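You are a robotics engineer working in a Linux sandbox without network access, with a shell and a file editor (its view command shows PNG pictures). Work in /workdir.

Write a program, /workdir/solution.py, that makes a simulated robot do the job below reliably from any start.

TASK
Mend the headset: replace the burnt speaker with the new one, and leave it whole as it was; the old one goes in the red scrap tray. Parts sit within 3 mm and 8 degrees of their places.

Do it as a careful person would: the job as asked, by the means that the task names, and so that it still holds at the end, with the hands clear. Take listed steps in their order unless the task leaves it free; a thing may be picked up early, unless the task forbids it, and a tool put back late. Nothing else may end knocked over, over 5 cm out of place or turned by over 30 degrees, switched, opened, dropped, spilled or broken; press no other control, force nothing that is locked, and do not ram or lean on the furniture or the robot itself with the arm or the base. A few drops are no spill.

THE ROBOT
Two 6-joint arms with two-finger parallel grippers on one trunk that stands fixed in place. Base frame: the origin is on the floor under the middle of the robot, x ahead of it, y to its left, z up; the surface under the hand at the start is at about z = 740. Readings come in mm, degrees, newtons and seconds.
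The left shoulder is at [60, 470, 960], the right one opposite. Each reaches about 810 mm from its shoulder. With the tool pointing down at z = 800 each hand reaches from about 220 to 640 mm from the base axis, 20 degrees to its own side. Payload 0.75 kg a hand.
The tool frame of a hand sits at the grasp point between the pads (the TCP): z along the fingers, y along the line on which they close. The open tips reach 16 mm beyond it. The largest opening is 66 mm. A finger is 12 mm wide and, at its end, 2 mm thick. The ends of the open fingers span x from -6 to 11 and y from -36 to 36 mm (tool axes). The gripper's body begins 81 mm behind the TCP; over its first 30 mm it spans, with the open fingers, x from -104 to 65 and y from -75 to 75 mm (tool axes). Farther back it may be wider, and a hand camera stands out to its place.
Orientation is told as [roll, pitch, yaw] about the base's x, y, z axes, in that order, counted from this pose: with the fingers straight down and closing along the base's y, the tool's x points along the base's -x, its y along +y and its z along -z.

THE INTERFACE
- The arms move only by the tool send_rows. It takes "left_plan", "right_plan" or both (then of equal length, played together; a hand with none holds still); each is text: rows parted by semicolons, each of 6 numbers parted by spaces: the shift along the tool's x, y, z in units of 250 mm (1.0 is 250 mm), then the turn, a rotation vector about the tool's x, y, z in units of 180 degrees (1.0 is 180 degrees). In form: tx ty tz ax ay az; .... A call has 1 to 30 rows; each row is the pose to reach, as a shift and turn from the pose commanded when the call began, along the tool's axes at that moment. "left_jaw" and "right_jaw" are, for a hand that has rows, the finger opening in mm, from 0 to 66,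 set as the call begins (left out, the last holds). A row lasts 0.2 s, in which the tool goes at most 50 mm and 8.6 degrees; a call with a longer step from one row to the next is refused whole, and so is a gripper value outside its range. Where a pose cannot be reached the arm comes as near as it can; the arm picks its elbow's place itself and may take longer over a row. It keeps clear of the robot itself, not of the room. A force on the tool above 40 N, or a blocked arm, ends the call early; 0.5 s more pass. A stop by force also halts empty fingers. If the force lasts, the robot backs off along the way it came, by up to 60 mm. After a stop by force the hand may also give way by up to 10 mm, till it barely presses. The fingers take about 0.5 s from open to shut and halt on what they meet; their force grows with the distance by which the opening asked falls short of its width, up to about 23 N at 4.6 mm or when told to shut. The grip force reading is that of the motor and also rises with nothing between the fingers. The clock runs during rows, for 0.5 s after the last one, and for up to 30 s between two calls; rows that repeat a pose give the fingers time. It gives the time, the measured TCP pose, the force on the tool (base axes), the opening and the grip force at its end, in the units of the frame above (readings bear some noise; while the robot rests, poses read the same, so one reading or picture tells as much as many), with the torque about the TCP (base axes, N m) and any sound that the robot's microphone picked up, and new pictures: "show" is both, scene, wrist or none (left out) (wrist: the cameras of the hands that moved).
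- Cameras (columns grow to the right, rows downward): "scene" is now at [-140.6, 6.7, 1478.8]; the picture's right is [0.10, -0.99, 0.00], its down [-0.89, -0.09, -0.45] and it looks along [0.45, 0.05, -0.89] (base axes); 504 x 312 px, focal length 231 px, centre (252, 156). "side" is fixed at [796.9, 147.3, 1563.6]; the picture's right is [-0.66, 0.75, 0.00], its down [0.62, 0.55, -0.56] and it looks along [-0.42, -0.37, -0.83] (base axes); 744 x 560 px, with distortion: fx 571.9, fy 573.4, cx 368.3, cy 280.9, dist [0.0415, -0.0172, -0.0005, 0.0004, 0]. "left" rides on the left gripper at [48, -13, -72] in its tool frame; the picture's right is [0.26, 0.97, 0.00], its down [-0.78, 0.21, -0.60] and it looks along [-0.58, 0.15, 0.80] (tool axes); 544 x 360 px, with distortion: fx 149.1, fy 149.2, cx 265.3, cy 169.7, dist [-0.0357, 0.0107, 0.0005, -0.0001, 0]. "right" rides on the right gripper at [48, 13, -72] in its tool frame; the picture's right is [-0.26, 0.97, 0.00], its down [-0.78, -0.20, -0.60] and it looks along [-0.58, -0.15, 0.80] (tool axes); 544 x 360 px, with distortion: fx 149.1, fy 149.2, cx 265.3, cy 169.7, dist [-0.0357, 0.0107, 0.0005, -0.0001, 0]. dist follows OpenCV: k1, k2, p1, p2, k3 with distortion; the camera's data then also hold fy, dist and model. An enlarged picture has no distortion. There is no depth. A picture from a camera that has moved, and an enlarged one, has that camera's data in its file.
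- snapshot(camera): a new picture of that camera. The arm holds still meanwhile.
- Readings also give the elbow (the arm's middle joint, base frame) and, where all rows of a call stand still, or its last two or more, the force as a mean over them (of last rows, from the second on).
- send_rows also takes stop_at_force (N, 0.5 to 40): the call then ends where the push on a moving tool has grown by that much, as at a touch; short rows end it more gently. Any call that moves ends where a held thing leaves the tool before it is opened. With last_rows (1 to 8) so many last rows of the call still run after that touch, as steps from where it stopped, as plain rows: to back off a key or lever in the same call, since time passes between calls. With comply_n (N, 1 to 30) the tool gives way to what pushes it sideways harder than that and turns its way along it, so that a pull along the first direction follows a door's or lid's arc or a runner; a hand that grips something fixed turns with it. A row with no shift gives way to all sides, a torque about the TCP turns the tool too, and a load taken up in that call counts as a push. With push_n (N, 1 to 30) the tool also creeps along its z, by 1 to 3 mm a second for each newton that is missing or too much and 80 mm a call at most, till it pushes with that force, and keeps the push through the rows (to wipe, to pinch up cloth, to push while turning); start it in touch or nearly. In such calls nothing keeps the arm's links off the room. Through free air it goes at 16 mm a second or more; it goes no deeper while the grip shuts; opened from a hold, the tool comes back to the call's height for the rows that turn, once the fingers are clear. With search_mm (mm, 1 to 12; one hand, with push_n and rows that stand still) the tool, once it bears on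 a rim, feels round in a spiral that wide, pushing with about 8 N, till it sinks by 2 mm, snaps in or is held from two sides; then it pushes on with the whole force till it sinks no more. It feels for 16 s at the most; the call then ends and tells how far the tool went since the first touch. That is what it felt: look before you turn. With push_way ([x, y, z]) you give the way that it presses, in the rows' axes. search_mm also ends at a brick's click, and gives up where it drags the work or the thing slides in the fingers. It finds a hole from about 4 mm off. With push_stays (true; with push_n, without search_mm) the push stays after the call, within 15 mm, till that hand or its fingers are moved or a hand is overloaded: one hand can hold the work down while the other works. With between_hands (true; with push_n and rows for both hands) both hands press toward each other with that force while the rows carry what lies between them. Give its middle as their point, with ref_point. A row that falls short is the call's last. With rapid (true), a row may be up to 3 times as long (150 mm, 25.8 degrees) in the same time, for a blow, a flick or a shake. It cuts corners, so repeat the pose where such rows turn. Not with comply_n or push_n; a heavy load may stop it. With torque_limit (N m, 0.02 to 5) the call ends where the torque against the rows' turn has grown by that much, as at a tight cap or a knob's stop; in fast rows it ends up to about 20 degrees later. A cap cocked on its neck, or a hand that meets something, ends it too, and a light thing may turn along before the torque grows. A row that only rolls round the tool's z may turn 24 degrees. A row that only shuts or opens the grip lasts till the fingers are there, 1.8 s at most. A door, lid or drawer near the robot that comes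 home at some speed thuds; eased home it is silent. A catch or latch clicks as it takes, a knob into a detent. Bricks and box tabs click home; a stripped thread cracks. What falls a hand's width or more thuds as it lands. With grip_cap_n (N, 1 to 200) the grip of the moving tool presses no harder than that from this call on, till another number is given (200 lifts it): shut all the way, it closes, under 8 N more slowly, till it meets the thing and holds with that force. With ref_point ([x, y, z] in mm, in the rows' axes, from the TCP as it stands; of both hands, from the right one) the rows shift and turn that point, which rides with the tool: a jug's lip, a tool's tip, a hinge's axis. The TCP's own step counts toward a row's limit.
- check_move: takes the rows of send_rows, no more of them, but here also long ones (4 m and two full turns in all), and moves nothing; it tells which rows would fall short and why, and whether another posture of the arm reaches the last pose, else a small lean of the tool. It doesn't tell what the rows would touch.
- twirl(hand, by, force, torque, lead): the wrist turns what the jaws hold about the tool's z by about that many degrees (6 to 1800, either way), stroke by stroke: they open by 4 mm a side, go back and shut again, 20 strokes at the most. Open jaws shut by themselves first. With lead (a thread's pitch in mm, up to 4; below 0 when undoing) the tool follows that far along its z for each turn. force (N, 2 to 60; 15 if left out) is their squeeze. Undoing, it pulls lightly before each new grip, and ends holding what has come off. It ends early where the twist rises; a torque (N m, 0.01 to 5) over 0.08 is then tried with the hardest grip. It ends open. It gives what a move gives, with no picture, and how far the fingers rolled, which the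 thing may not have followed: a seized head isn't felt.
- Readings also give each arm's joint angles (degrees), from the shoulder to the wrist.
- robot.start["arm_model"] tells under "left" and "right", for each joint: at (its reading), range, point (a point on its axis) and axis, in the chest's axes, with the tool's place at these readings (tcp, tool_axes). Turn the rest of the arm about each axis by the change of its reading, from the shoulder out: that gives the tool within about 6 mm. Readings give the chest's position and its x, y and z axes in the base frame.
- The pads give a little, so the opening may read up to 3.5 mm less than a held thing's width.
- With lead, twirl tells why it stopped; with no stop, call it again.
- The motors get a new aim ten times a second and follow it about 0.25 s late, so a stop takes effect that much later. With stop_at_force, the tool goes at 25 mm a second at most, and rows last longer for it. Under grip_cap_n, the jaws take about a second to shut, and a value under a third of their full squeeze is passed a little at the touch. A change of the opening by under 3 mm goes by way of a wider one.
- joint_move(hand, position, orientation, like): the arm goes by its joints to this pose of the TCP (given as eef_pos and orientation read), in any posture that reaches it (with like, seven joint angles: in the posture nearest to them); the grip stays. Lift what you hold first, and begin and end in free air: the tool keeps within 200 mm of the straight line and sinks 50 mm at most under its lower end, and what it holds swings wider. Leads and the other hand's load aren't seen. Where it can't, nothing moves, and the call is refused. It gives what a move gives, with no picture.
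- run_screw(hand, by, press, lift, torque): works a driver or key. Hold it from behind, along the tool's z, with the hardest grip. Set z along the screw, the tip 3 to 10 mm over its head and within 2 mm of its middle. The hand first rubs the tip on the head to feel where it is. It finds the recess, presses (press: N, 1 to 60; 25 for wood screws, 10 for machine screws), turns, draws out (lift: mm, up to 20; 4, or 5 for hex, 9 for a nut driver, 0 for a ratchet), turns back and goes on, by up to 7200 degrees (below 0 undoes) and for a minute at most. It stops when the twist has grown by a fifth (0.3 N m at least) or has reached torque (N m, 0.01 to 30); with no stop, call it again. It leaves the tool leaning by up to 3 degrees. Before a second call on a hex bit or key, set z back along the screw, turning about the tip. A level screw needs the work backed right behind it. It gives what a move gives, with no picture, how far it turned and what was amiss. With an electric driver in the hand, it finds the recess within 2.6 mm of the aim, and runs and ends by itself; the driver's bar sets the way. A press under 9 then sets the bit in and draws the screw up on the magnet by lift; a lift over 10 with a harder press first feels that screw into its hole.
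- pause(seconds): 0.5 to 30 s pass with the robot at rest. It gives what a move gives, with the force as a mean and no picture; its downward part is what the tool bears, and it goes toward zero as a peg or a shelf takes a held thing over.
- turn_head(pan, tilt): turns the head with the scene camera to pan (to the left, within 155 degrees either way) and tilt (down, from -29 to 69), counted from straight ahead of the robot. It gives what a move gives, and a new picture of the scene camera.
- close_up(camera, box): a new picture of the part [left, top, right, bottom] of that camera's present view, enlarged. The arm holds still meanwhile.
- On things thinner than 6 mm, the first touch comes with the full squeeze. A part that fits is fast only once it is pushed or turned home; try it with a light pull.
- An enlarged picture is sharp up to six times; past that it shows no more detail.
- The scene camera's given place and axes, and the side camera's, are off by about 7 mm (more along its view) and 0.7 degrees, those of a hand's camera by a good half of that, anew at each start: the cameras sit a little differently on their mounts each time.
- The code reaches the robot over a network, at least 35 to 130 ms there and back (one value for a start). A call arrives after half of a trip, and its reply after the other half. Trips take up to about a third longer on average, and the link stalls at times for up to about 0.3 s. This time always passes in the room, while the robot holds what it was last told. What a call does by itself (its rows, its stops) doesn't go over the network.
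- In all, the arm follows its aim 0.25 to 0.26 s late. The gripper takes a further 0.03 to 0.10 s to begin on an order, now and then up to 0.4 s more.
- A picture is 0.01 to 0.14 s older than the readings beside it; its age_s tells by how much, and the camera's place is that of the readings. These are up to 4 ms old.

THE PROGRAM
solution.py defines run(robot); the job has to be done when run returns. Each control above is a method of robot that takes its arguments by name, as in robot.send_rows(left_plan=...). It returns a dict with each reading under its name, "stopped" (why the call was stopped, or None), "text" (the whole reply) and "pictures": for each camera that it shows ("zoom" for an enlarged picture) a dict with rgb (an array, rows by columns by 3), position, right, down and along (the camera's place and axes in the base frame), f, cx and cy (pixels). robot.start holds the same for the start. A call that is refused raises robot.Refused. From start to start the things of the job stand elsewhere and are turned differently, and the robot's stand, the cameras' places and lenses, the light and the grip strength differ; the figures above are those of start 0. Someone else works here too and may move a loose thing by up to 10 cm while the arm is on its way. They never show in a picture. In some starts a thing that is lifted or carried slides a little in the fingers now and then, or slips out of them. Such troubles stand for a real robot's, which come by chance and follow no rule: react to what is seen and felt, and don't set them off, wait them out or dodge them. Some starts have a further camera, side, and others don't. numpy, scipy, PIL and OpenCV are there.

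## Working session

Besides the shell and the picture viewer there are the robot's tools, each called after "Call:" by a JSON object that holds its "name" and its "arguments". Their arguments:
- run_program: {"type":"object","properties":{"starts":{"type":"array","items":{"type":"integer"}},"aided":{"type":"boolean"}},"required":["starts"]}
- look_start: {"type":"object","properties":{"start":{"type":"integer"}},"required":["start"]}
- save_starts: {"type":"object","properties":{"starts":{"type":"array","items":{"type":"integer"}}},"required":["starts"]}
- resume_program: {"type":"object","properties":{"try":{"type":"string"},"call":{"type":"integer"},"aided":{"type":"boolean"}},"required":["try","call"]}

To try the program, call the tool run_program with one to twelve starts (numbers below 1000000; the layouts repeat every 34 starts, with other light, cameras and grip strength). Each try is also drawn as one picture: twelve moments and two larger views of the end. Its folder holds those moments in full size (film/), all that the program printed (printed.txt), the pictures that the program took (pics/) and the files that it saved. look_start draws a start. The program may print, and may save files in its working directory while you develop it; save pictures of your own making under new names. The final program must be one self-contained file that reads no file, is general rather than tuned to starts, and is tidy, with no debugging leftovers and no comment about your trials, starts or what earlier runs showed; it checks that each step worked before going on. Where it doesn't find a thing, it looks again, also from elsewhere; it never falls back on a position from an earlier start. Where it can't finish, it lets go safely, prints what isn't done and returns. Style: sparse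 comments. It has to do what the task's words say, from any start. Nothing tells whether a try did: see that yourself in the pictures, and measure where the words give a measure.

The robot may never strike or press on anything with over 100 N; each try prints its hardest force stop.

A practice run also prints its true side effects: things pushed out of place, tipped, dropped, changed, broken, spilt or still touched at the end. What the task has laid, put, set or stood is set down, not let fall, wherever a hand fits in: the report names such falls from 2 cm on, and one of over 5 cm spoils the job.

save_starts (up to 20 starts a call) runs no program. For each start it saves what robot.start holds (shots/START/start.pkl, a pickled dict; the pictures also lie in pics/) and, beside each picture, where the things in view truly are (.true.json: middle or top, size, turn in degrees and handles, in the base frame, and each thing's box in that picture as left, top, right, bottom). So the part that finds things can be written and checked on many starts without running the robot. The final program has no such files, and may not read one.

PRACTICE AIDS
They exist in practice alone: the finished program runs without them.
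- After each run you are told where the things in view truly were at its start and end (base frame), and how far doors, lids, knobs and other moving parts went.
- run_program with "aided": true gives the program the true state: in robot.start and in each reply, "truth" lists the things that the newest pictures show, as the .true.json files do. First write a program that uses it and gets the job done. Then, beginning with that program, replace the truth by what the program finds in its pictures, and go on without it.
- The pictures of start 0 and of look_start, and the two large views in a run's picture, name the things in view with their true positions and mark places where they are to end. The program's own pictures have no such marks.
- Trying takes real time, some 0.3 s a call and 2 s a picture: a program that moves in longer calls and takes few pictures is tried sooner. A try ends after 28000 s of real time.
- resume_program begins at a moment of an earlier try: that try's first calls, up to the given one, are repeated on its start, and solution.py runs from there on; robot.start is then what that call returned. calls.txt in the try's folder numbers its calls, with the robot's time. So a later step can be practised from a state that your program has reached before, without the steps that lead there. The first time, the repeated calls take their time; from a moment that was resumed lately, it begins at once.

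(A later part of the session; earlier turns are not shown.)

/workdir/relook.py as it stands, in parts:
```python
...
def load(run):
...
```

Call:
{"name": "run_program", "arguments": {"starts": [1020,1021,1024,1026,1027,1029,1031,1033,1034,1038,1039,1041]}}

```text
start 1020: the program ran to its end; ended at 1045 s after 1145 calls; force stops 0; side effects: none; picture: runs/056_start1020/film.png
truly, at the start (base frame, mm): new speaker middle [298.0, -28.0, 753.0], turned -30.0 degrees; red dust screen middle [423.0, -80.0, 777.0], turned -90.0 degrees; black ear pad middle [423.0, -80.0, 780.0], turned -90.0 degrees; scrap top [477.0, -321.0, 755.0], turned -6.0 degrees; black headset middle [482.0, -149.0, 772.0], turned -90.0 degrees; red scrap tray middle [477.0, -321.0, 760.0], turned -6.0 degrees; blue project board middle [452.0, -98.0, 765.0], turned -90.0 degrees
truly, at the end (base frame, mm): new speaker middle [424.0, -78.0, 770.0], turned -27.0 degrees; blue speaker plate middle [424.0, -78.0, 775.0], turned -91.0 degrees; white pin middle [447.0, -102.0, 772.0], turned -84.0 degrees; white pin middle [448.0, -55.0, 772.0], turned -170.0 degrees; white pin middle [401.0, -55.0, 771.0], turned -75.0 degrees; white pin middle [400.0, -101.0, 771.0], turned -72.0 degrees; red dust screen middle [424.0, -78.0, 779.0], turned -90.0 degrees; black ear pad middle [424.0, -78.0, 782.0], turned -87.0 degrees; burnt speaker middle [480.0, -321.0, 762.0], turned -94.0 degrees; scrap top [477.0, -321.0, 755.0], turned -6.0 degrees; red scrap tray middle [477.0, -321.0, 760.0], turned -6.0 degrees; black headset middle [482.0, -149.0, 774.0], turned -91.0 degrees; blue t-shirt middle [619.0, 364.0, 773.0]; green t-shirt middle [620.0, -572.0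, 773.0]; cream basket middle [632.0, 370.0, 770.0], turned -90.0 degrees; yellow basket middle [632.0, -566.0, 770.0], turned -90.0 degrees

start 1021: the program ran to its end; ended at 1069 s after 1139 calls; force stops 0; side effects: none; picture: runs/056_start1021/film.png
truly, at the start (base frame, mm): new speaker middle [307.0, -356.0, 753.0], turned -93.0 degrees; red dust screen middle [373.0, -30.0, 777.0], turned -90.0 degrees; black ear pad middle [373.0, -30.0, 780.0], turned -90.0 degrees; scrap top [437.0, -288.0, 755.0], turned -90.0 degrees; blue project board middle [402.0, -48.0, 765.0], turned -90.0 degrees; black headset middle [432.0, -99.0, 772.0], turned -90.0 degrees; red scrap tray middle [437.0, -288.0, 760.0], turned -90.0 degrees; green t-shirt middle [569.0, -522.0, 773.0]; yellow basket middle [582.0, -516.0, 770.0], turned -90.0 degrees; headset leaflet middle [698.0, -123.0, 873.0], turned -87.0 degrees
truly, at the end (base frame, mm): new speaker middle [374.0, -28.0, 770.0], turned 19.0 degrees; blue speaker plate middle [374.0, -29.0, 775.0], turned -91.0 degrees; white pin middle [397.0, -52.0, 771.0], turned -105.0 degrees; white pin middle [398.0, -6.0, 772.0], turned -88.0 degrees; white pin middle [351.0, -5.0, 772.0], turned -139.0 degrees; red dust screen middle [374.0, -29.0, 779.0], turned -92.0 degrees; black ear pad middle [374.0, -29.0, 782.0], turned -89.0 degrees; burnt speaker middle [437.0, -291.0, 762.0], turned -90.0 degrees; scrap top [437.0, -288.0, 755.0], turned -90.0 degrees; red scrap tray middle [437.0, -288.0, 760.0], turned -90.0 degrees; blue t-shirt middle [569.0, 414.0, 773.0]; green t-shirt middle [569.0, -522.0, 773.0]; cream basket middle [582.0, 420.0, 770.0], turned -90.0 degrees; yellow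 basket middle [582.0, -516.0, 770.0], turned -90.0 degrees; black headset middle [432.0, -99.0, 774.0], turned -91.0 degrees; blue project board middle [402.0, -48.0, 765.0], turned -90.0 degrees

start 1024: the program ran to its end; ended at 916 s after 1073 calls; force stops 0; side effects: none; picture: runs/056_start1024/film.png
truly, at the start (base frame, mm): new speaker middle [328.0, -184.0, 758.0], turned -30.0 degrees; red dust screen middle [423.0, 20.0, 777.0], turned -90.0 degrees; black ear pad middle [423.0, 20.0, 780.0], turned -90.0 degrees; scrap top [487.0, -238.0, 755.0], turned -90.0 degrees; black headset middle [482.0, -49.0, 772.0], turned -90.0 degrees; blue project board middle [452.0, 2.0, 765.0], turned -90.0 degrees; red scrap tray middle [487.0, -238.0, 760.0], turned -90.0 degrees
truly, at the end (base frame, mm): new speaker middle [424.0, 21.0, 770.0], turned -69.0 degrees; blue speaker plate middle [424.0, 21.0, 775.0], turned -91.0 degrees; white pin middle [447.0, -3.0, 772.0], turned -82.0 degrees; white pin middle [448.0, 44.0, 772.0], turned -84.0 degrees; red dust screen middle [424.0, 21.0, 779.0], turned -90.0 degrees; black ear pad middle [424.0, 21.0, 782.0], turned -91.0 degrees; burnt speaker middle [486.0, -238.0, 762.0], turned -92.0 degrees; scrap top [487.0, -238.0, 755.0], turned -90.0 degrees; red scrap tray middle [487.0, -238.0, 760.0], turned -90.0 degrees; blue t-shirt middle [619.0, 464.0, 773.0]; green t-shirt middle [619.0, -472.0, 773.0]; cream basket middle [632.0, 470.0, 770.0], turned -90.0 degrees; yellow basket middle [632.0, -466.0, 770.0], turned -90.0 degrees

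start 1026: the program ran to its end; ended at 859 s after 1040 calls; force stops 0; side effects: none; picture: runs/056_start1026/film.png
truly, at the start (base frame, mm): new speaker middle [354.0, -243.0, 758.0], turned -61.0 degrees; red dust screen middle [423.0, 20.0, 777.0], turned -90.0 degrees; black ear pad middle [423.0, 20.0, 780.0], turned -90.0 degrees; scrap top [487.0, -238.0, 755.0], turned -90.0 degrees; black headset middle [482.0, -49.0, 772.0], turned -90.0 degrees; blue project board middle [452.0, 2.0, 765.0], turned -90.0 degrees; red scrap tray middle [487.0, -238.0, 760.0], turned -90.0 degrees
truly, at the end (base frame, mm): new speaker middle [424.0, 21.0, 770.0], turned -101.0 degrees; blue speaker plate middle [424.0, 21.0, 775.0], turned -91.0 degrees; white pin middle [447.0, -3.0, 772.0], turned -84.0 degrees; white pin middle [448.0, 44.0, 772.0], turned -85.0 degrees; red dust screen middle [424.0, 21.0, 779.0], turned -90.0 degrees; black ear pad middle [424.0, 21.0, 782.0], turned -93.0 degrees; burnt speaker middle [486.0, -238.0, 762.0], turned -93.0 degrees; scrap top [487.0, -238.0, 755.0], turned -90.0 degrees; red scrap tray middle [487.0, -238.0, 760.0], turned -90.0 degrees; blue t-shirt middle [619.0, 464.0, 773.0]; green t-shirt middle [619.0, -472.0, 773.0]; cream basket middle [632.0, 470.0, 770.0], turned -90.0 degrees; yellow basket middle [632.0, -466.0, 770.0], turned -90.0 degrees; black headset middle [482.0, -49.0, 774.0], turned -91.0 degrees

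start 1027: the program ran to its end; ended at 922 s after 1095 calls; force stops 0; side effects: none; picture: runs/056_start1027/film.png
truly, at the start (base frame, mm): new speaker middle [373.0, -309.0, 749.0], turned 12.0 degrees; red dust screen middle [423.0, 20.0, 777.0], turned -90.0 degrees; black ear pad middle [423.0, 20.0, 780.0], turned -90.0 degrees; scrap top [487.0, -238.0, 755.0], turned -90.0 degrees; blue project board middle [452.0, 2.0, 765.0], turned -90.0 degrees; black headset middle [482.0, -49.0, 772.0], turned -90.0 degrees; red scrap tray middle [487.0, -238.0, 760.0], turned -90.0 degrees
truly, at the end (base frame, mm): new speaker middle [424.0, 21.0, 770.0], turned -10.0 degrees; blue speaker plate middle [424.0, 21.0, 775.0], turned -91.0 degrees; white pin middle [447.0, -2.0, 772.0], turned -81.0 degrees; white pin middle [448.0, 44.0, 771.0], turned -90.0 degrees; white pin middle [401.0, 45.0, 772.0], turned -97.0 degrees; red dust screen middle [424.0, 21.0, 779.0], turned -91.0 degrees; black ear pad middle [424.0, 21.0, 782.0], turned -94.0 degrees; burnt speaker middle [489.0, -240.0, 762.0], turned -93.0 degrees; scrap top [487.0, -238.0, 755.0], turned -90.0 degrees; red scrap tray middle [487.0, -238.0, 760.0], turned -90.0 degrees; green t-shirt middle [620.0, -472.0, 773.0]; blue t-shirt middle [619.0, 464.0, 773.0]; yellow basket middle [632.0, -466.0, 770.0], turned -90.0 degrees; cream basket middle [632.0, 470.0, 770.0], turned -90.0 degrees; black headset middle [482.0, -49.0, 774.0], turned -91.0 degrees

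start 1029: the program ran to its end; ended at 991 s after 1162 calls; force stops 0; side effects: none; picture: runs/056_start1029/film.png
truly, at the start (base frame, mm): new speaker middle [335.0, 68.0, 758.0], turned -20.0 degrees; red dust screen middle [423.0, 20.0, 777.0], turned -90.0 degrees; black ear pad middle [423.0, 20.0, 780.0], turned -90.0 degrees; scrap top [487.0, -238.0, 755.0], turned -90.0 degrees; blue project board middle [452.0, 2.0, 765.0], turned -90.0 degrees; black headset middle [482.0, -49.0, 772.0], turned -90.0 degrees; red scrap tray middle [487.0, -238.0, 760.0], turned -90.0 degrees; headset leaflet middle [736.0, 83.0, 873.0], turned -86.0 degrees
truly, at the end (base frame, mm): new speaker middle [424.0, 21.0, 770.0], turned 2.0 degrees; blue speaker plate middle [424.0, 21.0, 775.0], turned -91.0 degrees; white pin middle [447.0, -3.0, 772.0], turned -81.0 degrees; white pin middle [448.0, 44.0, 772.0], turned -93.0 degrees; white pin middle [402.0, 45.0, 772.0], turned -99.0 degrees; red dust screen middle [424.0, 21.0, 779.0], turned -93.0 degrees; black ear pad middle [424.0, 21.0, 782.0], turned -96.0 degrees; burnt speaker middle [488.0, -239.0, 762.0], turned -92.0 degrees; scrap top [487.0, -238.0, 755.0], turned -90.0 degrees; red scrap tray middle [487.0, -238.0, 760.0], turned -90.0 degrees; green t-shirt middle [619.0, -472.0, 773.0]; blue t-shirt middle [619.0, 464.0, 773.0]; yellow basket middle [632.0, -466.0, 770.0], turned -90.0 degrees; cream basket middle [632.0, 470.0, 770.0], turned -90.0 degrees; black headset middle [482.0, -49.0, 774.0], turned -91.0 degrees

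start 1031: the program ran to its end; ended at 610 s after 739 calls; force stops 0; side effects: none; picture: runs/056_start1031/film.png
truly, at the start (base frame, mm): new speaker middle [321.0, -246.0, 758.0], turned -162.0 degrees; red dust screen middle [423.0, -30.0, 777.0], turned -90.0 degrees; black ear pad middle [423.0, -30.0, 780.0], turned -90.0 degrees; scrap top [389.0, -359.0, 753.0], turned -14.0 degrees; red scrap tray middle [389.0, -360.0, 758.0], turned -14.0 degrees; blue project board middle [452.0, -48.0, 765.0], turned -90.0 degrees; black headset middle [482.0, -99.0, 772.0], turned -90.0 degrees; green t-shirt middle [619.0, -522.0, 773.0]; yellow basket middle [632.0, -516.0, 770.0], turned -90.0 degrees
truly, at the end (base frame, mm): new speaker middle [321.0, -246.0, 758.0], turned -162.0 degrees; blue speaker plate middle [424.0, -28.0, 775.0], turned -91.0 degrees; white pin middle [557.0, 107.0, 762.0], turned -35.0 degrees; white pin middle [557.0, 147.0, 762.0], turned -75.0 degrees; white pin middle [648.0, 45.0, 744.0], turned -75.0 degrees; red dust screen middle [505.0, -96.0, 755.0], turned -91.0 degrees; black ear pad middle [500.0, -259.0, 764.0], turned -89.0 degrees; scrap top [389.0, -360.0, 753.0], turned -13.0 degrees; red scrap tray middle [389.0, -361.0, 758.0], turned -13.0 degrees; green t-shirt middle [619.0, -522.0, 773.0]; blue t-shirt middle [619.0, 414.0, 773.0]; black headset middle [482.0, -99.0, 774.0], turned -91.0 degrees; yellow basket middle [632.0, -516.0, 770.0], turned -90.0 degrees; cream basket middle [632.0, 420.0, 770.0], turned -90.0 degrees
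Stopped: the right arm cannot reach [-43. -70. 785.]. Not done: pull the pins; take off the plate; take off the gasket; put the burnt speaker in the tray; fit the new speaker; fit the gasket; fit the plate; fit the pin; fit the pin; fit the pin; fit the pin; fit the dust screen; fit the ear pad.

start 1033: the program ran to its end; ended at 916 s after 1001 calls; force stops 0; side effects: none; picture: runs/056_start1033/film.png
truly, at the start (base frame, mm): new speaker middle [286.0, -243.0, 747.0], turned -14.0 degrees; red dust screen middle [423.0, 20.0, 777.0], turned -90.0 degrees; black ear pad middle [423.0, 20.0, 780.0], turned -90.0 degrees; scrap top [409.0, -270.0, 755.0], turned -79.0 degrees; red scrap tray middle [409.0, -270.0, 760.0], turned -79.0 degrees; blue project board middle [452.0, 2.0, 765.0], turned -90.0 degrees; black headset middle [482.0, -49.0, 772.0], turned -90.0 degrees; green t-shirt middle [619.0, -472.0, 773.0]; yellow basket middle [632.0, -466.0, 770.0], turned -90.0 degrees
truly, at the end (base frame, mm): new speaker middle [424.0, 21.0, 770.0], turned -104.0 degrees; blue speaker plate middle [424.0, 21.0, 775.0], turned -91.0 degrees; white pin middle [447.0, -3.0, 772.0], turned -80.0 degrees; white pin middle [448.0, 44.0, 772.0], turned -75.0 degrees; red dust screen middle [424.0, 21.0, 779.0], turned -92.0 degrees; black ear pad middle [424.0, 21.0, 782.0], turned -94.0 degrees; burnt speaker middle [415.0, -268.0, 762.0], turned -84.0 degrees; scrap top [409.0, -270.0, 755.0], turned -79.0 degrees; red scrap tray middle [409.0, -270.0, 760.0], turned -79.0 degrees; green t-shirt middle [619.0, -472.0, 773.0]; blue t-shirt middle [619.0, 464.0, 773.0]; yellow basket middle [632.0, -466.0, 770.0], turned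 -90.0 degrees; cream basket middle [632.0, 470.0, 770.0], turned -90.0 degrees; black headset middle [482.0, -49.0, 774.0], turned -91.0 degrees

start 1034: the program ran to its end; ended at 827 s after 1009 calls; force stops 0; side effects: none; picture: runs/056_start1034/film.png
truly, at the start (base frame, mm): new speaker middle [338.0, 56.0, 758.0], turned -35.0 degrees; red dust screen middle [423.0, 20.0, 777.0], turned -90.0 degrees; black ear pad middle [423.0, 20.0, 780.0], turned -90.0 degrees; scrap top [487.0, -238.0, 755.0], turned -90.0 degrees; blue project board middle [452.0, 2.0, 765.0], turned -90.0 degrees; black headset middle [482.0, -49.0, 772.0], turned -90.0 degrees; red scrap tray middle [487.0, -238.0, 760.0], turned -90.0 degrees
truly, at the end (base frame, mm): new speaker middle [424.0, 21.0, 770.0], turned -36.0 degrees; blue speaker plate middle [424.0, 21.0, 775.0], turned -91.0 degrees; white pin middle [447.0, -3.0, 772.0], turned -81.0 degrees; white pin middle [448.0, 44.0, 772.0], turned -89.0 degrees; white pin middle [400.0, -2.0, 771.0], turned -114.0 degrees; red dust screen middle [424.0, 21.0, 779.0], turned -92.0 degrees; black ear pad middle [424.0, 21.0, 782.0], turned -94.0 degrees; burnt speaker middle [491.0, -236.0, 762.0], turned -90.0 degrees; scrap top [487.0, -238.0, 755.0], turned -90.0 degrees; red scrap tray middle [487.0, -238.0, 760.0], turned -90.0 degrees; blue t-shirt middle [619.0, 464.0, 773.0]; green t-shirt middle [619.0, -472.0, 773.0]; cream basket middle [632.0, 470.0, 770.0], turned -90.0 degrees; yellow basket middle [632.0, -466.0, 770.0], turned -90.0 degrees; black headset middle [482.0, -49.0, 774.0], turned -91.0 degrees

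start 1038: the program ran to its end; ended at 817 s after 1007 calls; force stops 0; side effects: none; picture: runs/056_start1038/film.png
truly, at the start (base frame, mm): new speaker middle [310.0, -264.0, 758.0], turned 178.0 degrees; blue speaker plate middle [323.0, 20.0, 773.0], turned -90.0 degrees; red dust screen middle [323.0, 20.0, 777.0], turned -90.0 degrees; black ear pad middle [323.0, 20.0, 780.0], turned -90.0 degrees; scrap top [387.0, -238.0, 755.0], turned -90.0 degrees; blue project board middle [352.0, 2.0, 765.0], turned -90.0 degrees; black headset middle [382.0, -49.0, 772.0], turned -90.0 degrees; red scrap tray middle [387.0, -238.0, 760.0], turned -90.0 degrees; headset leaflet middle [684.0, -1.0, 873.0], turned -101.0 degrees; green t-shirt middle [519.0, -472.0, 773.0]; yellow basket middle [532.0, -466.0, 770.0], turned -90.0 degrees
truly, at the end (base frame, mm): new speaker middle [324.0, 21.0, 770.0], turned 178.0 degrees; blue speaker plate middle [324.0, 21.0, 775.0], turned -91.0 degrees; white pin middle [347.0, -3.0, 771.0], turned -91.0 degrees; white pin middle [348.0, 44.0, 772.0], turned -87.0 degrees; white pin middle [300.0, -2.0, 771.0], turned -92.0 degrees; red dust screen middle [324.0, 21.0, 779.0], turned -90.0 degrees; black ear pad middle [324.0, 21.0, 782.0], turned -93.0 degrees; burnt speaker middle [387.0, -239.0, 762.0], turned -90.0 degrees; scrap top [387.0, -238.0, 755.0], turned -90.0 degrees; red scrap tray middle [387.0, -238.0, 760.0], turned -90.0 degrees; blue t-shirt middle [519.0, 464.0, 773.0]; green t-shirt middle [519.0, -472.0, 773.0]; cream basket middle [532.0, 470.0, 770.0], turned -90.0 degrees; yellow basket middle [532.0, -466.0, 770.0], turned -90.0 degrees; black headset middle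 [382.0, -49.0, 774.0], turned -91.0 degrees

start 1039: the program ran to its end; ended at 896 s after 986 calls; force stops 0; side effects: none; picture: runs/056_start1039/film.png
truly, at the start (base frame, mm): new speaker middle [309.0, -229.0, 758.0], turned -134.0 degrees; red dust screen middle [423.0, 20.0, 777.0], turned -90.0 degrees; black ear pad middle [423.0, 20.0, 780.0], turned -90.0 degrees; scrap top [431.0, -231.0, 755.0], turned 61.0 degrees; red scrap tray middle [431.0, -231.0, 760.0], turned 61.0 degrees; blue project board middle [452.0, 2.0, 765.0], turned -90.0 degrees; black headset middle [482.0, -49.0, 772.0], turned -90.0 degrees; green t-shirt middle [619.0, -472.0, 773.0]; yellow basket middle [632.0, -466.0, 770.0], turned -90.0 degrees
truly, at the end (base frame, mm): new speaker middle [424.0, 21.0, 770.0], turned 176.0 degrees; blue speaker plate middle [424.0, 21.0, 775.0], turned -91.0 degrees; white pin middle [447.0, -3.0, 772.0], turned -83.0 degrees; white pin middle [448.0, 44.0, 772.0], turned -87.0 degrees; white pin middle [401.0, 45.0, 772.0], turned -100.0 degrees; red dust screen middle [424.0, 21.0, 779.0], turned -91.0 degrees; black ear pad middle [424.0, 21.0, 782.0], turned -92.0 degrees; burnt speaker middle [429.0, -230.0, 762.0], turned -92.0 degrees; scrap top [431.0, -231.0, 755.0], turned 61.0 degrees; red scrap tray middle [431.0, -231.0, 760.0], turned 61.0 degrees; blue t-shirt middle [619.0, 464.0, 773.0]; green t-shirt middle [619.0, -472.0, 773.0]; yellow basket middle [632.0, -466.0, 770.0], turned -90.0 degrees; cream basket middle [632.0, 470.0, 770.0], turned -90.0 degrees; black headset middle [482.0, -49.0, 774.0], turned -91.0 degrees

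start 1041: the program ran to its end; ended at 1006 s after 1124 calls; force stops 0; side effects: none; picture: runs/056_start1041/film.png
truly, at the start (base frame, mm): new speaker middle [472.0, -239.0, 758.0], turned 135.0 degrees; red dust screen middle [423.0, 20.0, 777.0], turned -90.0 degrees; black ear pad middle [423.0, 20.0, 780.0], turned -90.0 degrees; scrap top [320.0, -104.0, 755.0], turned 89.0 degrees; red scrap tray middle [320.0, -104.0, 760.0], turned 89.0 degrees; black headset middle [482.0, -49.0, 772.0], turned -90.0 degrees; blue project board middle [452.0, 2.0, 765.0], turned -90.0 degrees
truly, at the end (base frame, mm): new speaker middle [424.0, 21.0, 770.0], turned 133.0 degrees; blue speaker plate middle [424.0, 21.0, 775.0], turned -91.0 degrees; white pin middle [447.0, -3.0, 772.0], turned -82.0 degrees; white pin middle [448.0, 44.0, 772.0], turned -93.0 degrees; red dust screen middle [424.0, 21.0, 779.0], turned -91.0 degrees; black ear pad middle [424.0, 21.0, 782.0], turned -95.0 degrees; burnt speaker middle [318.0, -105.0, 762.0], turned -76.0 degrees; scrap top [320.0, -104.0, 755.0], turned 89.0 degrees; green t-shirt middle [619.0, -472.0, 773.0]; red scrap tray middle [320.0, -104.0, 760.0], turned 89.0 degrees; blue t-shirt middle [619.0, 464.0, 773.0]; yellow basket middle [632.0, -466.0, 770.0], turned -90.0 degrees; cream basket middle [632.0, 470.0, 770.0], turned -90.0 degrees; black headset middle [482.0, -49.0, 774.0], turned -91.0 degrees
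```

```bash
cd /workdir; head -c 600 runs/056_start1031/calls.txt; echo; tail -3 runs/056_start1031/calls.txt | cut -c1-250; ls runs/056_start1031/pics | wc -l; ls runs/056_start1031/film; grep -c -i snap runs/056_start1020/calls.txt; grep -v -E "joint_move|snapshot|close_up" runs/056_start1031/calls.txt | cut -c1-60,150-260 | sed -n 1,3p
```

```text
1 2.4 s joint_move
2 4.1 s joint_move
3 5.3 s turn_head
4 6.0 s close_up
5 6.2 s close_up
6 7.3 s close_up
7 9.6 s joint_move
8 11.3 s send_rows
9 11.6 s close_up
10 13.2 s send_rows
11 13.5 s close_up
12 15.1 s send_rows
13 15.4 s close_up
14 15.7 s snapshot
15 17.8 s joint_move
16 18.1 s snapshot
17 19.2 s joint_move
18 20.8 s send_rows
19 21.1 s snapshot
20 21.2 s close_up
21 22.1 s joint_move
22 23.0 s joint_move
23 23.8 s joint_move
24 24.5 s joint_move
25 25.3 s joint_move
26 26.1 s joint_move
27 26.9 s joint_move
28 27.7 s joint_move
29 28.4 s joint_move
30 29.2 s joint_move
31 31.8 s s
737 606.7 s send_rows
738 607.5 s joint_move
739 609.7 s joint_move
360
00_0s.png
01_23s.png
02_56s.png
03_78s.png
04_117s.png
05_147s.png
06_203s.png
07_251s.png
08_346s.png
09_426s.png
10_552s.png
11_610s.png
54
3 5.3 s turn_head
8 11.3 s send_rows
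10 13.2 s send_rows
```

View /workdir/runs/056_start1031/film.png

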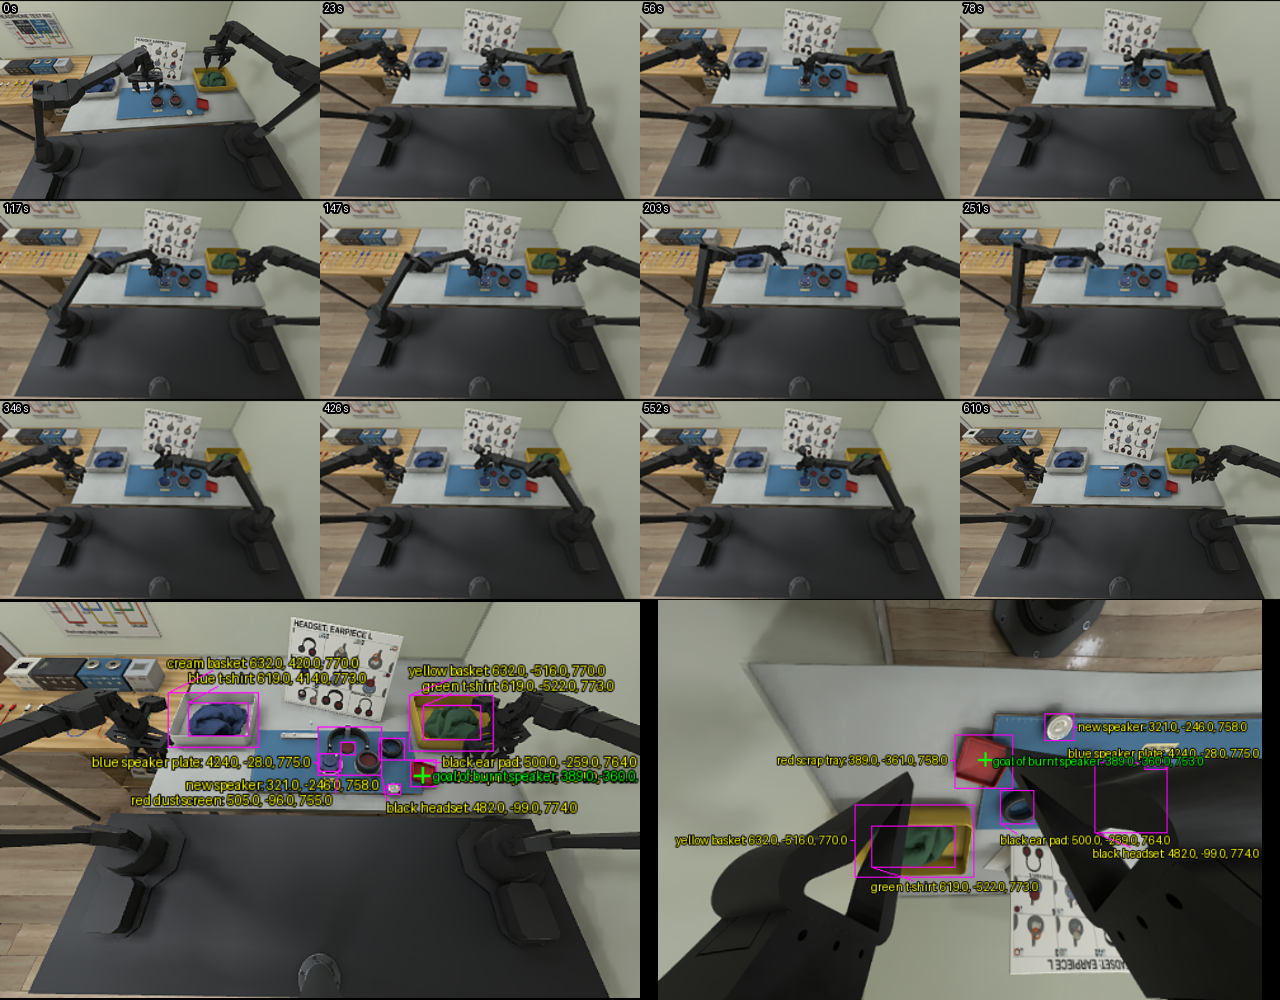

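```bash
cd /workdir && ls runs/056_start1031/pics | grep png | sed -n '60,200p' | tr '\n' ' ' | sed 's/.png//g' | cut -c1-1500; echo; awk '$2>255 && $4!="joint_move" {printf "%s:%s:%s ", $1,int($2),substr($4,1,4)}' runs/056_start1031/calls.txt | cut -c1-2400; cat mont.py
```

```text
311_left 312_zoom 315_zoom 319_zoom 322_zoom 325_zoom 339_zoom 343_right 349_right 350_zoom 353_zoom 356_zoom 360_zoom 379_right 380_zoom 383_zoom 386_zoom 390_zoom 393_zoom 396_zoom 399_zoom 402_zoom 405_zoom 408_zoom 411_zoom 415_zoom 425_zoom 428_zoom 431_zoom 434_zoom 438_zoom 441_zoom 444_zoom 447_zoom 450_zoom 453_zoom 456_zoom 459_zoom 463_zoom 466_zoom 469_zoom 472_zoom 473_right 476_right 478_right 479_zoom 482_zoom 485_zoom 488_zoom 492_zoom 495_zoom 498_zoom 501_zoom 504_zoom 507_zoom 510_zoom 513_zoom 517_zoom 520_zoom 523_zoom 533_zoom 536_zoom 539_zoom 542_zoom 546_zoom 549_zoom 552_zoom 562_zoom 565_zoom 568_zoom 571_zoom 575_zoom 578_zoom 588_zoom 591_zoom 594_zoom 597_zoom 600_zoom 603_zoom 607_zoom 617_zoom 620_zoom 623_zoom 626_zoom 629_zoom 638_zoom 642_zoom 645_zoom 648_zoom 651_zoom 661_zoom 664_zoom 667_zoom 678_zoom 681_zoom 684_zoom 687_zoom 690_zoom 691_right 694_right 696_right 697_zoom 700_zoom 703_zoom 712_zoom 716_zoom 719_zoom 722_zoom 725_zoom 728_zoom 731_zoom 740_zoom 743_zoom 746_zoom 757_zoom 760_zoom 763_zoom 766_zoom 769_zoom 772_zoom 775_zoom 

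292:257:clos 301:265:send 305:268:clos 309:274:snap 313:280:send 314:280:snap 315:281:clos 318:283:clos 321:285:clos 325:287:clos 326:289:send 327:291:send 343:304:snap 344:305:clos 347:307:clos 350:309:clos 353:311:clos 356:314:clos 359:316:clos 362:318:clos 365:320:clos 368:323:clos 371:325:clos 374:328:clos 377:330:clos 387:338:clos 390:340:clos 393:342:clos 396:345:clos 399:347:clos 402:349:clos 405:351:clos 408:354:clos 411:356:clos 414:358:clos 417:361:clos 420:363:clos 423:365:clos 426:368:clos 429:370:clos 432:372:clos 433:373:snap 436:375:snap 438:376:snap 439:377:clos 442:379:clos 445:381:clos 448:384:clos 451:386:clos 454:388:clos 457:390:clos 460:393:clos 463:395:clos 466:397:clos 469:400:clos 472:402:clos 475:404:clos 478:407:clos 481:409:clos 491:417:clos 494:420:clos 497:422:clos 500:424:clos 503:427:clos 506:429:clos 509:431:clos 519:439:clos 522:441:clos 525:444:clos 528:446:clos 531:449:clos 534:451:clos 544:459:clos 547:461:clos 550:463:clos 553:466:clos 556:468:clos 559:471:clos 562:473:clos 572:480:clos 575:483:clos 578:485:clos 581:487:clos 584:489:clos 593:496:clos 596:499:clos 599:501:clos 602:503:clos 605:505:clos 615:513:clos 618:515:clos 621:517:clos 631:525:clos 634:527:clos 637:530:clos 640:532:clos 643:534:clos 644:534:snap 647:537:snap 649:538:snap 650:538:clos 653:541:clos 656:543:clos 665:550:clos 668:552:clos 671:554:clos 674:556:clos 677:559:clos 680:561:clos 683:563:clos 692:570:clos 695:573:clos 698:575:clos 708:582:clos 711:585:clos 714:587:clos 717:589:clos 720:592:clos 723:594:clos 726:596:clos 737:606:send 
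import sys
from PIL import Image, ImageDraw
out=sys.argv[1]; cols=int(sys.argv[2]); w=int(sys.argv[3]); fs=sys.argv[4:]
ims=[Image.open(f).convert('RGB') for f in fs]
ims=[i.resize((w,int(i.height*w/i.width)),Image.LANCZOS) for i in ims]
h=max(i.height for i in ims); rows=(len(ims)+cols-1)//cols
M=Image.new('RGB',(w*cols,h*rows))
for k,i in enumerate(ims):
    ImageDraw.Draw(i).text((3,3),'/'.join(fs[k].split('/')[-3:]).replace('pics/',''),fill=(255,255,0))
    M.paste(i,(w*(k%cols),h*(k//cols)))
M.save(out)
```

```bash
cd /workdir && P=runs/056_start1031/pics; python3 mont.py pics/m1.png 4 400 $P/{349_right,356_zoom,360_zoom,379_right,380_zoom,386_zoom,415_zoom,473_right,523_zoom,578_zoom,607_zoom,629_zoom,667_zoom,691_right,746_zoom,775_zoom}.png
```

```text
(no output)
```

View /workdir/pics/m1.png

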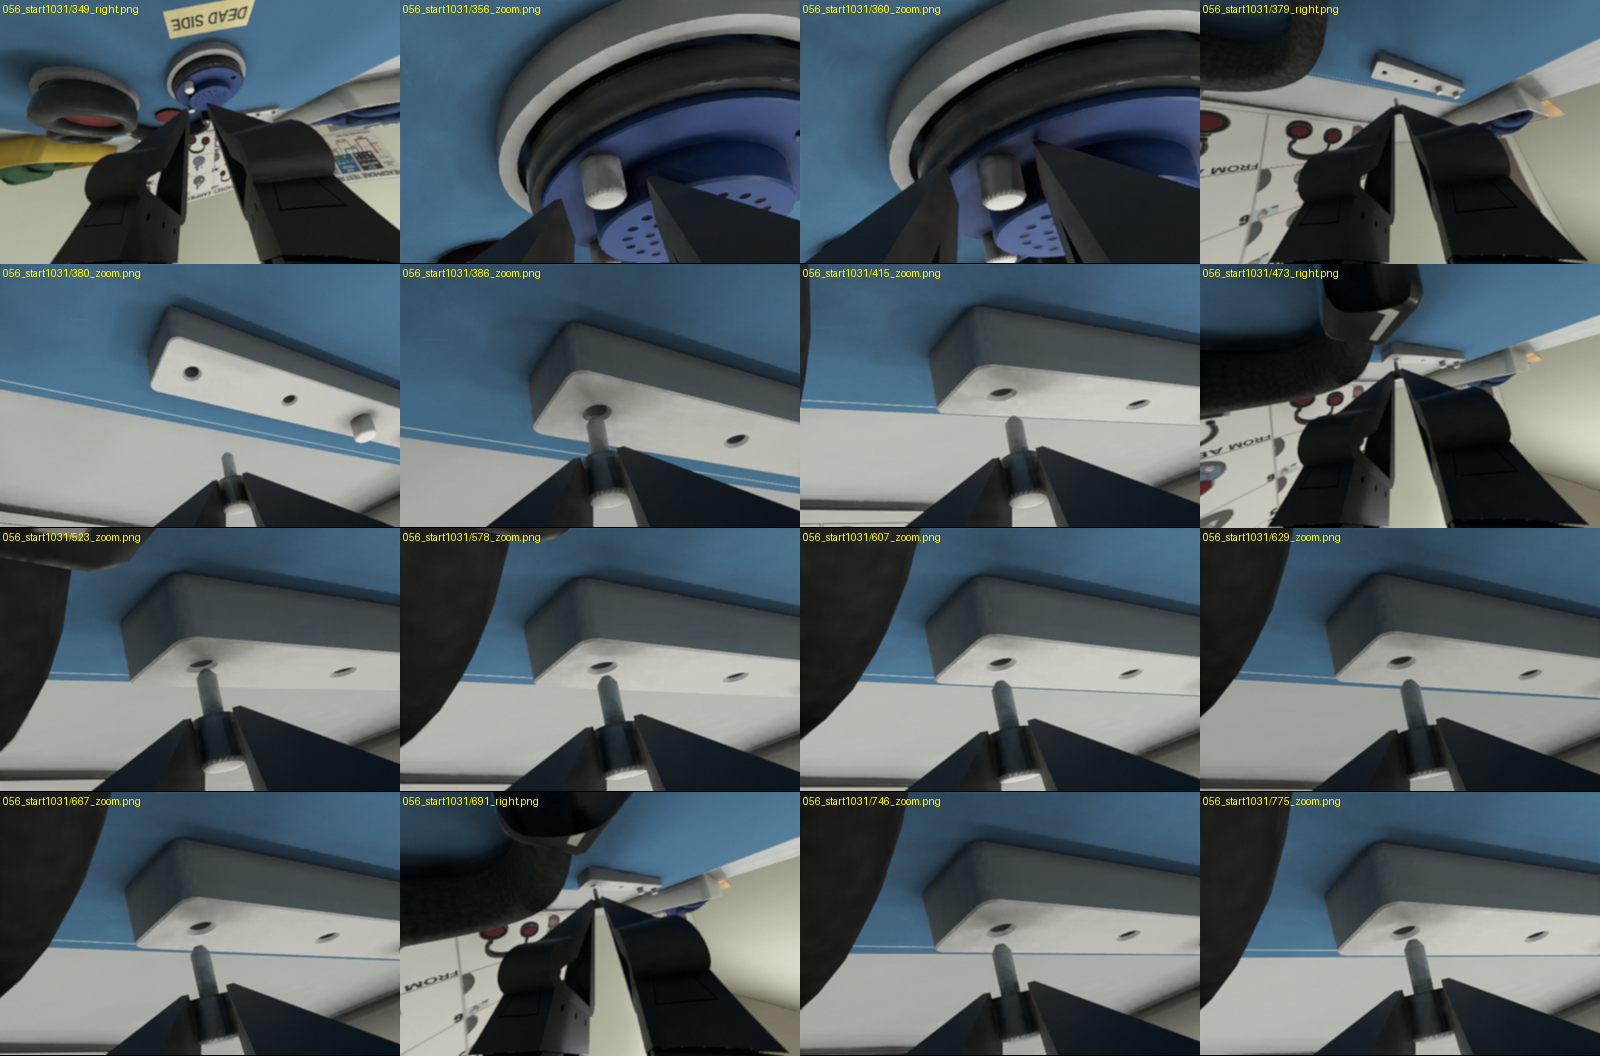

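```bash
cd /workdir && P=runs/056_start1031/pics; python3 mont.py pics/m1.png 4 360 $P/{383,386,390,393,396,399,402,405,408,411,415,425}_zoom.png; python3 - <<'E'
import json,numpy as np
for k in (380,383,386,390,393,396,399,402,405,408,411,415,425,428,431,434,438,441,444,447,450,453,456,459,463,466,469,472,523,578,775):
    d=json.load(open('/workdir/runs/056_start1031/pics/%d_zoom.json'%k))
    a=np.array(d['along']); print(k,np.round(d['position'],1),'pitch %.1f yaw %.1f'%(np.degrees(np.arcsin(-a[2])),np.degrees(np.arctan2(a[1],a[0]))))
E
```

```text
380 [479.5  -7.7 848.8] pitch 16.9 yaw 31.7
383 [477.2 -12.2 836.7] pitch 18.7 yaw 31.4
386 [479.8 -14.  826.7] pitch 19.2 yaw 31.2
390 [468.3 -18.5 823.9] pitch 9.7 yaw 32.5
393 [464.1 -20.1 817.5] pitch 5.0 yaw 33.1
396 [466.2 -23.2 807.5] pitch 5.2 yaw 33.1
399 [465.3 -18.5 819. ] pitch 5.0 yaw 33.1
402 [466.3 -22.2 805.7] pitch 5.1 yaw 33.1
405 [470.  -16.6 818.7] pitch 5.1 yaw 33.1
408 [465.4 -23.6 804.9] pitch 5.4 yaw 33.3
411 [466.  -18.8 820.7] pitch 5.0 yaw 33.3
415 [470.3 -19.6 808. ] pitch 5.7 yaw 33.5
425 [472.2 -19.9 828.6] pitch 4.6 yaw 33.3
428 [472.5 -15.  815.1] pitch 4.3 yaw 33.4
431 [472.5 -19.9 801.5] pitch 4.2 yaw 33.3
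434 [468.2 -16.9 816.5] pitch 4.1 yaw 33.5
438 [470.8 -16.4 825. ] pitch 9.9 yaw 33.2
441 [475.6 -17.  815.5] pitch 10.4 yaw 33.3
444 [471.5 -17.  825.7] pitch 9.7 yaw 33.5
447 [472.3 -21.1 813.1] pitch 9.9 yaw 33.5
450 [474.6 -14.  824.8] pitch 9.5 yaw 33.7
453 [471.7 -21.2 813. ] pitch 10.1 yaw 33.9
456 [471.5 -18.7 816.6] pitch 4.2 yaw 34.4
459 [469.  -24.9 804. ] pitch 4.5 yaw 34.6
463 [470.8 -19.9 817. ] pitch 4.1 yaw 34.8
466 [468.6 -25.8 805.3] pitch 4.5 yaw 34.8
469 [470.  -20.4 817.1] pitch 4.1 yaw 35.0
472 [467.9 -27.6 804.1] pitch 4.1 yaw 35.1
523 [470.8 -25.  802.9] pitch 4.6 yaw 35.7
578 [469.7 -28.3 805.8] pitch 4.8 yaw 37.0
775 [474.8 -26.8 806.7] pitch 6.2 yaw 37.3
```

View /workdir/pics/m1.png

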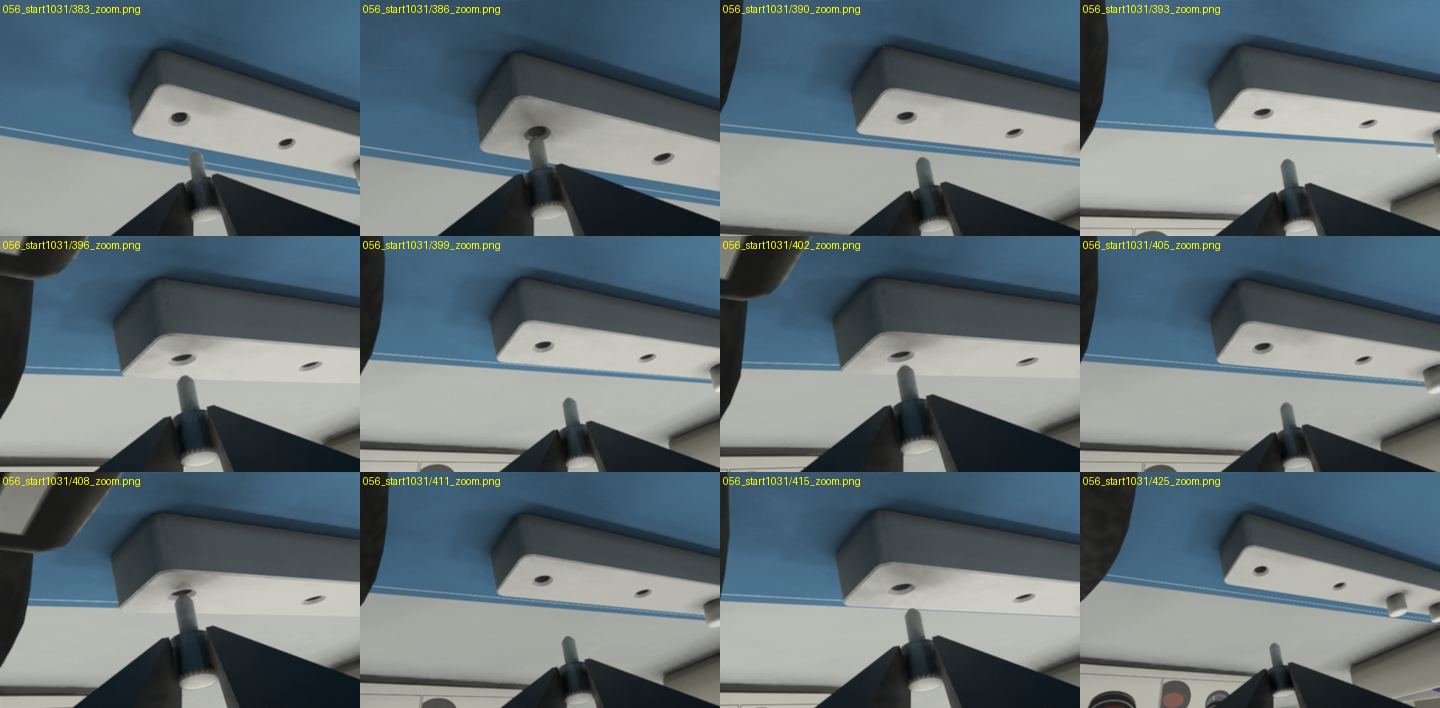

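Call:
{"name": "save_starts", "arguments": {"starts": [1031]}}

```text
shots/1031: start.pkl, pics/000_scene.true.json, pics/000_right.true.json, pics/000_left.true.json, pics/000_side.true.json
```

```bash
cd /workdir && ls runs/056_start1031/pics | grep png | head -12 | tr '\n' ' '; cat dev.py; cat runs/056_start1031/pics/386_zoom.json
```

```text
000_left.png 000_right.png 000_scene.png 000_side.png 003_scene.png 004_zoom.png 005_zoom.png 006_zoom.png 010_zoom.png 012_zoom.png 014_zoom.png 015_right.png """dev helpers: exec the src parts into one namespace, log pictures, checkpoint."""
import glob,pickle,sys,types,os
import numpy as np
np.set_printoptions(precision=2,suppress=True,linewidth=220)
S=types.ModuleType('S'); sys.modules['S']=S
for f in sorted(glob.glob('/workdir/src/*.py')): exec(compile(open(f).read(),f,'exec'),S.__dict__)
def log(*a):
    with open('dev.txt','a') as f: print(*a,file=f)
def F(v,n=1): return '['+' '.join('%.*f'%(n,a) for a in v)+']'
def st(h,tag=''):
    p,R=h.pose(); r=h.reply
    extra=' | '.join(l for l in r['text'].split('\n') if not l.startswith(('left','right','time','chest','head')))
    log(f"{r['time']:.1f}",h.side[0],tag,F(p),'off',F(h.q-h.command),'F',F(r[h.side+'_contact_force'],0),'gap',h.gap,r['stopped'] or '',extra)
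def keep(tag,view,h=None,**kw):
    v=S.copy.copy(view); v.rgb=np.round(v.rgb/v.gain).astype(np.uint8); v.free=np.packbits(v.free>.5,axis=1); v.packed=True; v.blurred={}
    d=dict(tag=tag,view=v,**kw)
    if h is not None: d.update(pose=h.pose(),q=h.q.copy(),gap=h.gap,side=h.side,error=h.error.copy(),mount=h.mount,time=h.reply['time'])
    with open('views.pkl','ab') as f: pickle.dump(d,f)
    return view
def views(run,want=None):
    out=[]
    if not run.startswith('runs'): run=sorted(glob.glob('/workdir/runs/%s*'%run),key=len)[0]
    with open(run+'/views.pkl','rb') as f:
        k=-1
        while True:
            try: d=pickle.load(f)
            except EOFError: return out
            k+=1; d['k']=k
            if want and not want(d): continue
            v=d['view']
            if v.rgb.ndim<3: v.rgb=S.cv2.imdecode(v.rgb,1)
            if getattr(v,'packed',False): v.free=np.unpackbits(v.free,axis=1)[:,:v.rgb.shape[1]]
            if not hasattr(v,'gain'): v.gain=np.array([.85,.8,.8])
            v.rgb=v.rgb.astype(np.float32)*np.float32(v.gain); v.free=v.free.astype(np.float32); v.blurred={}; out.append(d)
class P(pickle.Pickler):
    def persistent_id(s,o): return 'robot' if o is s.robot else None
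def save(name,obj,robot,t=None):
    with open(name+'.ckpt','wb') as f: p=P(f); p.robot=robot; p.dump(obj)
    log('CHECKPOINT',name,t)
def restore(path,robot):
    u=pickle.Unpickler(open('/workdir/runs/'+path+'.ckpt','rb')); u.persistent_load=lambda i:robot
    return u.load()
def draw(im,uv,col=(255,0,255),r=14):
    import cv2
    for u,v in np.reshape(uv,(-1,2)):
        if abs(u)<1e4 and abs(v)<1e4: cv2.circle(im,(int(u*16),int(v*16)),r,col,-1,cv2.LINE_AA,4)
def sheet(ims,cols=3,w=544,out='/workdir/pics/m1.png',tags=None):
    import cv2
    from PIL import Image
    h=int(w*360/544); ims=[cv2.resize(np.clip(i,0,255).astype(np.uint8),(w,h),interpolation=cv2.INTER_AREA) for i in ims]
    for k,i in enumerate(ims): cv2.putText(i,str(tags[k] if tags else k),(3,12),0,.45,(255,255,0),1,cv2.LINE_AA)
    while len(ims)%cols: ims.append(ims[0]*0)
    Image.fromarray(np.vstack([np.hstack(ims[i:i+cols]) for i in range(0,len(ims),cols)])).save(out)
def overlay(view,shape,pose,hidden=(),im=None,col=(0,255,0)):
    if im is None: im=np.ascontiguousarray((255*(view.rgb.clip(0,255)/255)**.8).astype(np.uint8))
    e=S.trace(shape,view,pose,hidden)[0]
    if len(e): draw(im,view.project(e[:,0]@pose.R.T+pose.p),col,12)
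    return im
def PS(pose):
    r=S.rotvec(S.swing(S.UP,pose.R[:,2])); return F(pose.p)+' t'+F(r[:2])+' y%.1f'%S.bearing((S.swing(pose.R[:,2],S.UP)@pose.R)[:,0])
{"position": [479.8, -14.0, 826.7], "right": [-0.4823, 0.8693, 0.1074], "down": [0.3384, 0.0718, 0.9383], "along": [0.808, 0.4889, -0.3288], "f": 682.9, "cx": 261.7, "cy": 375.2, "age_s": 0.042}
```

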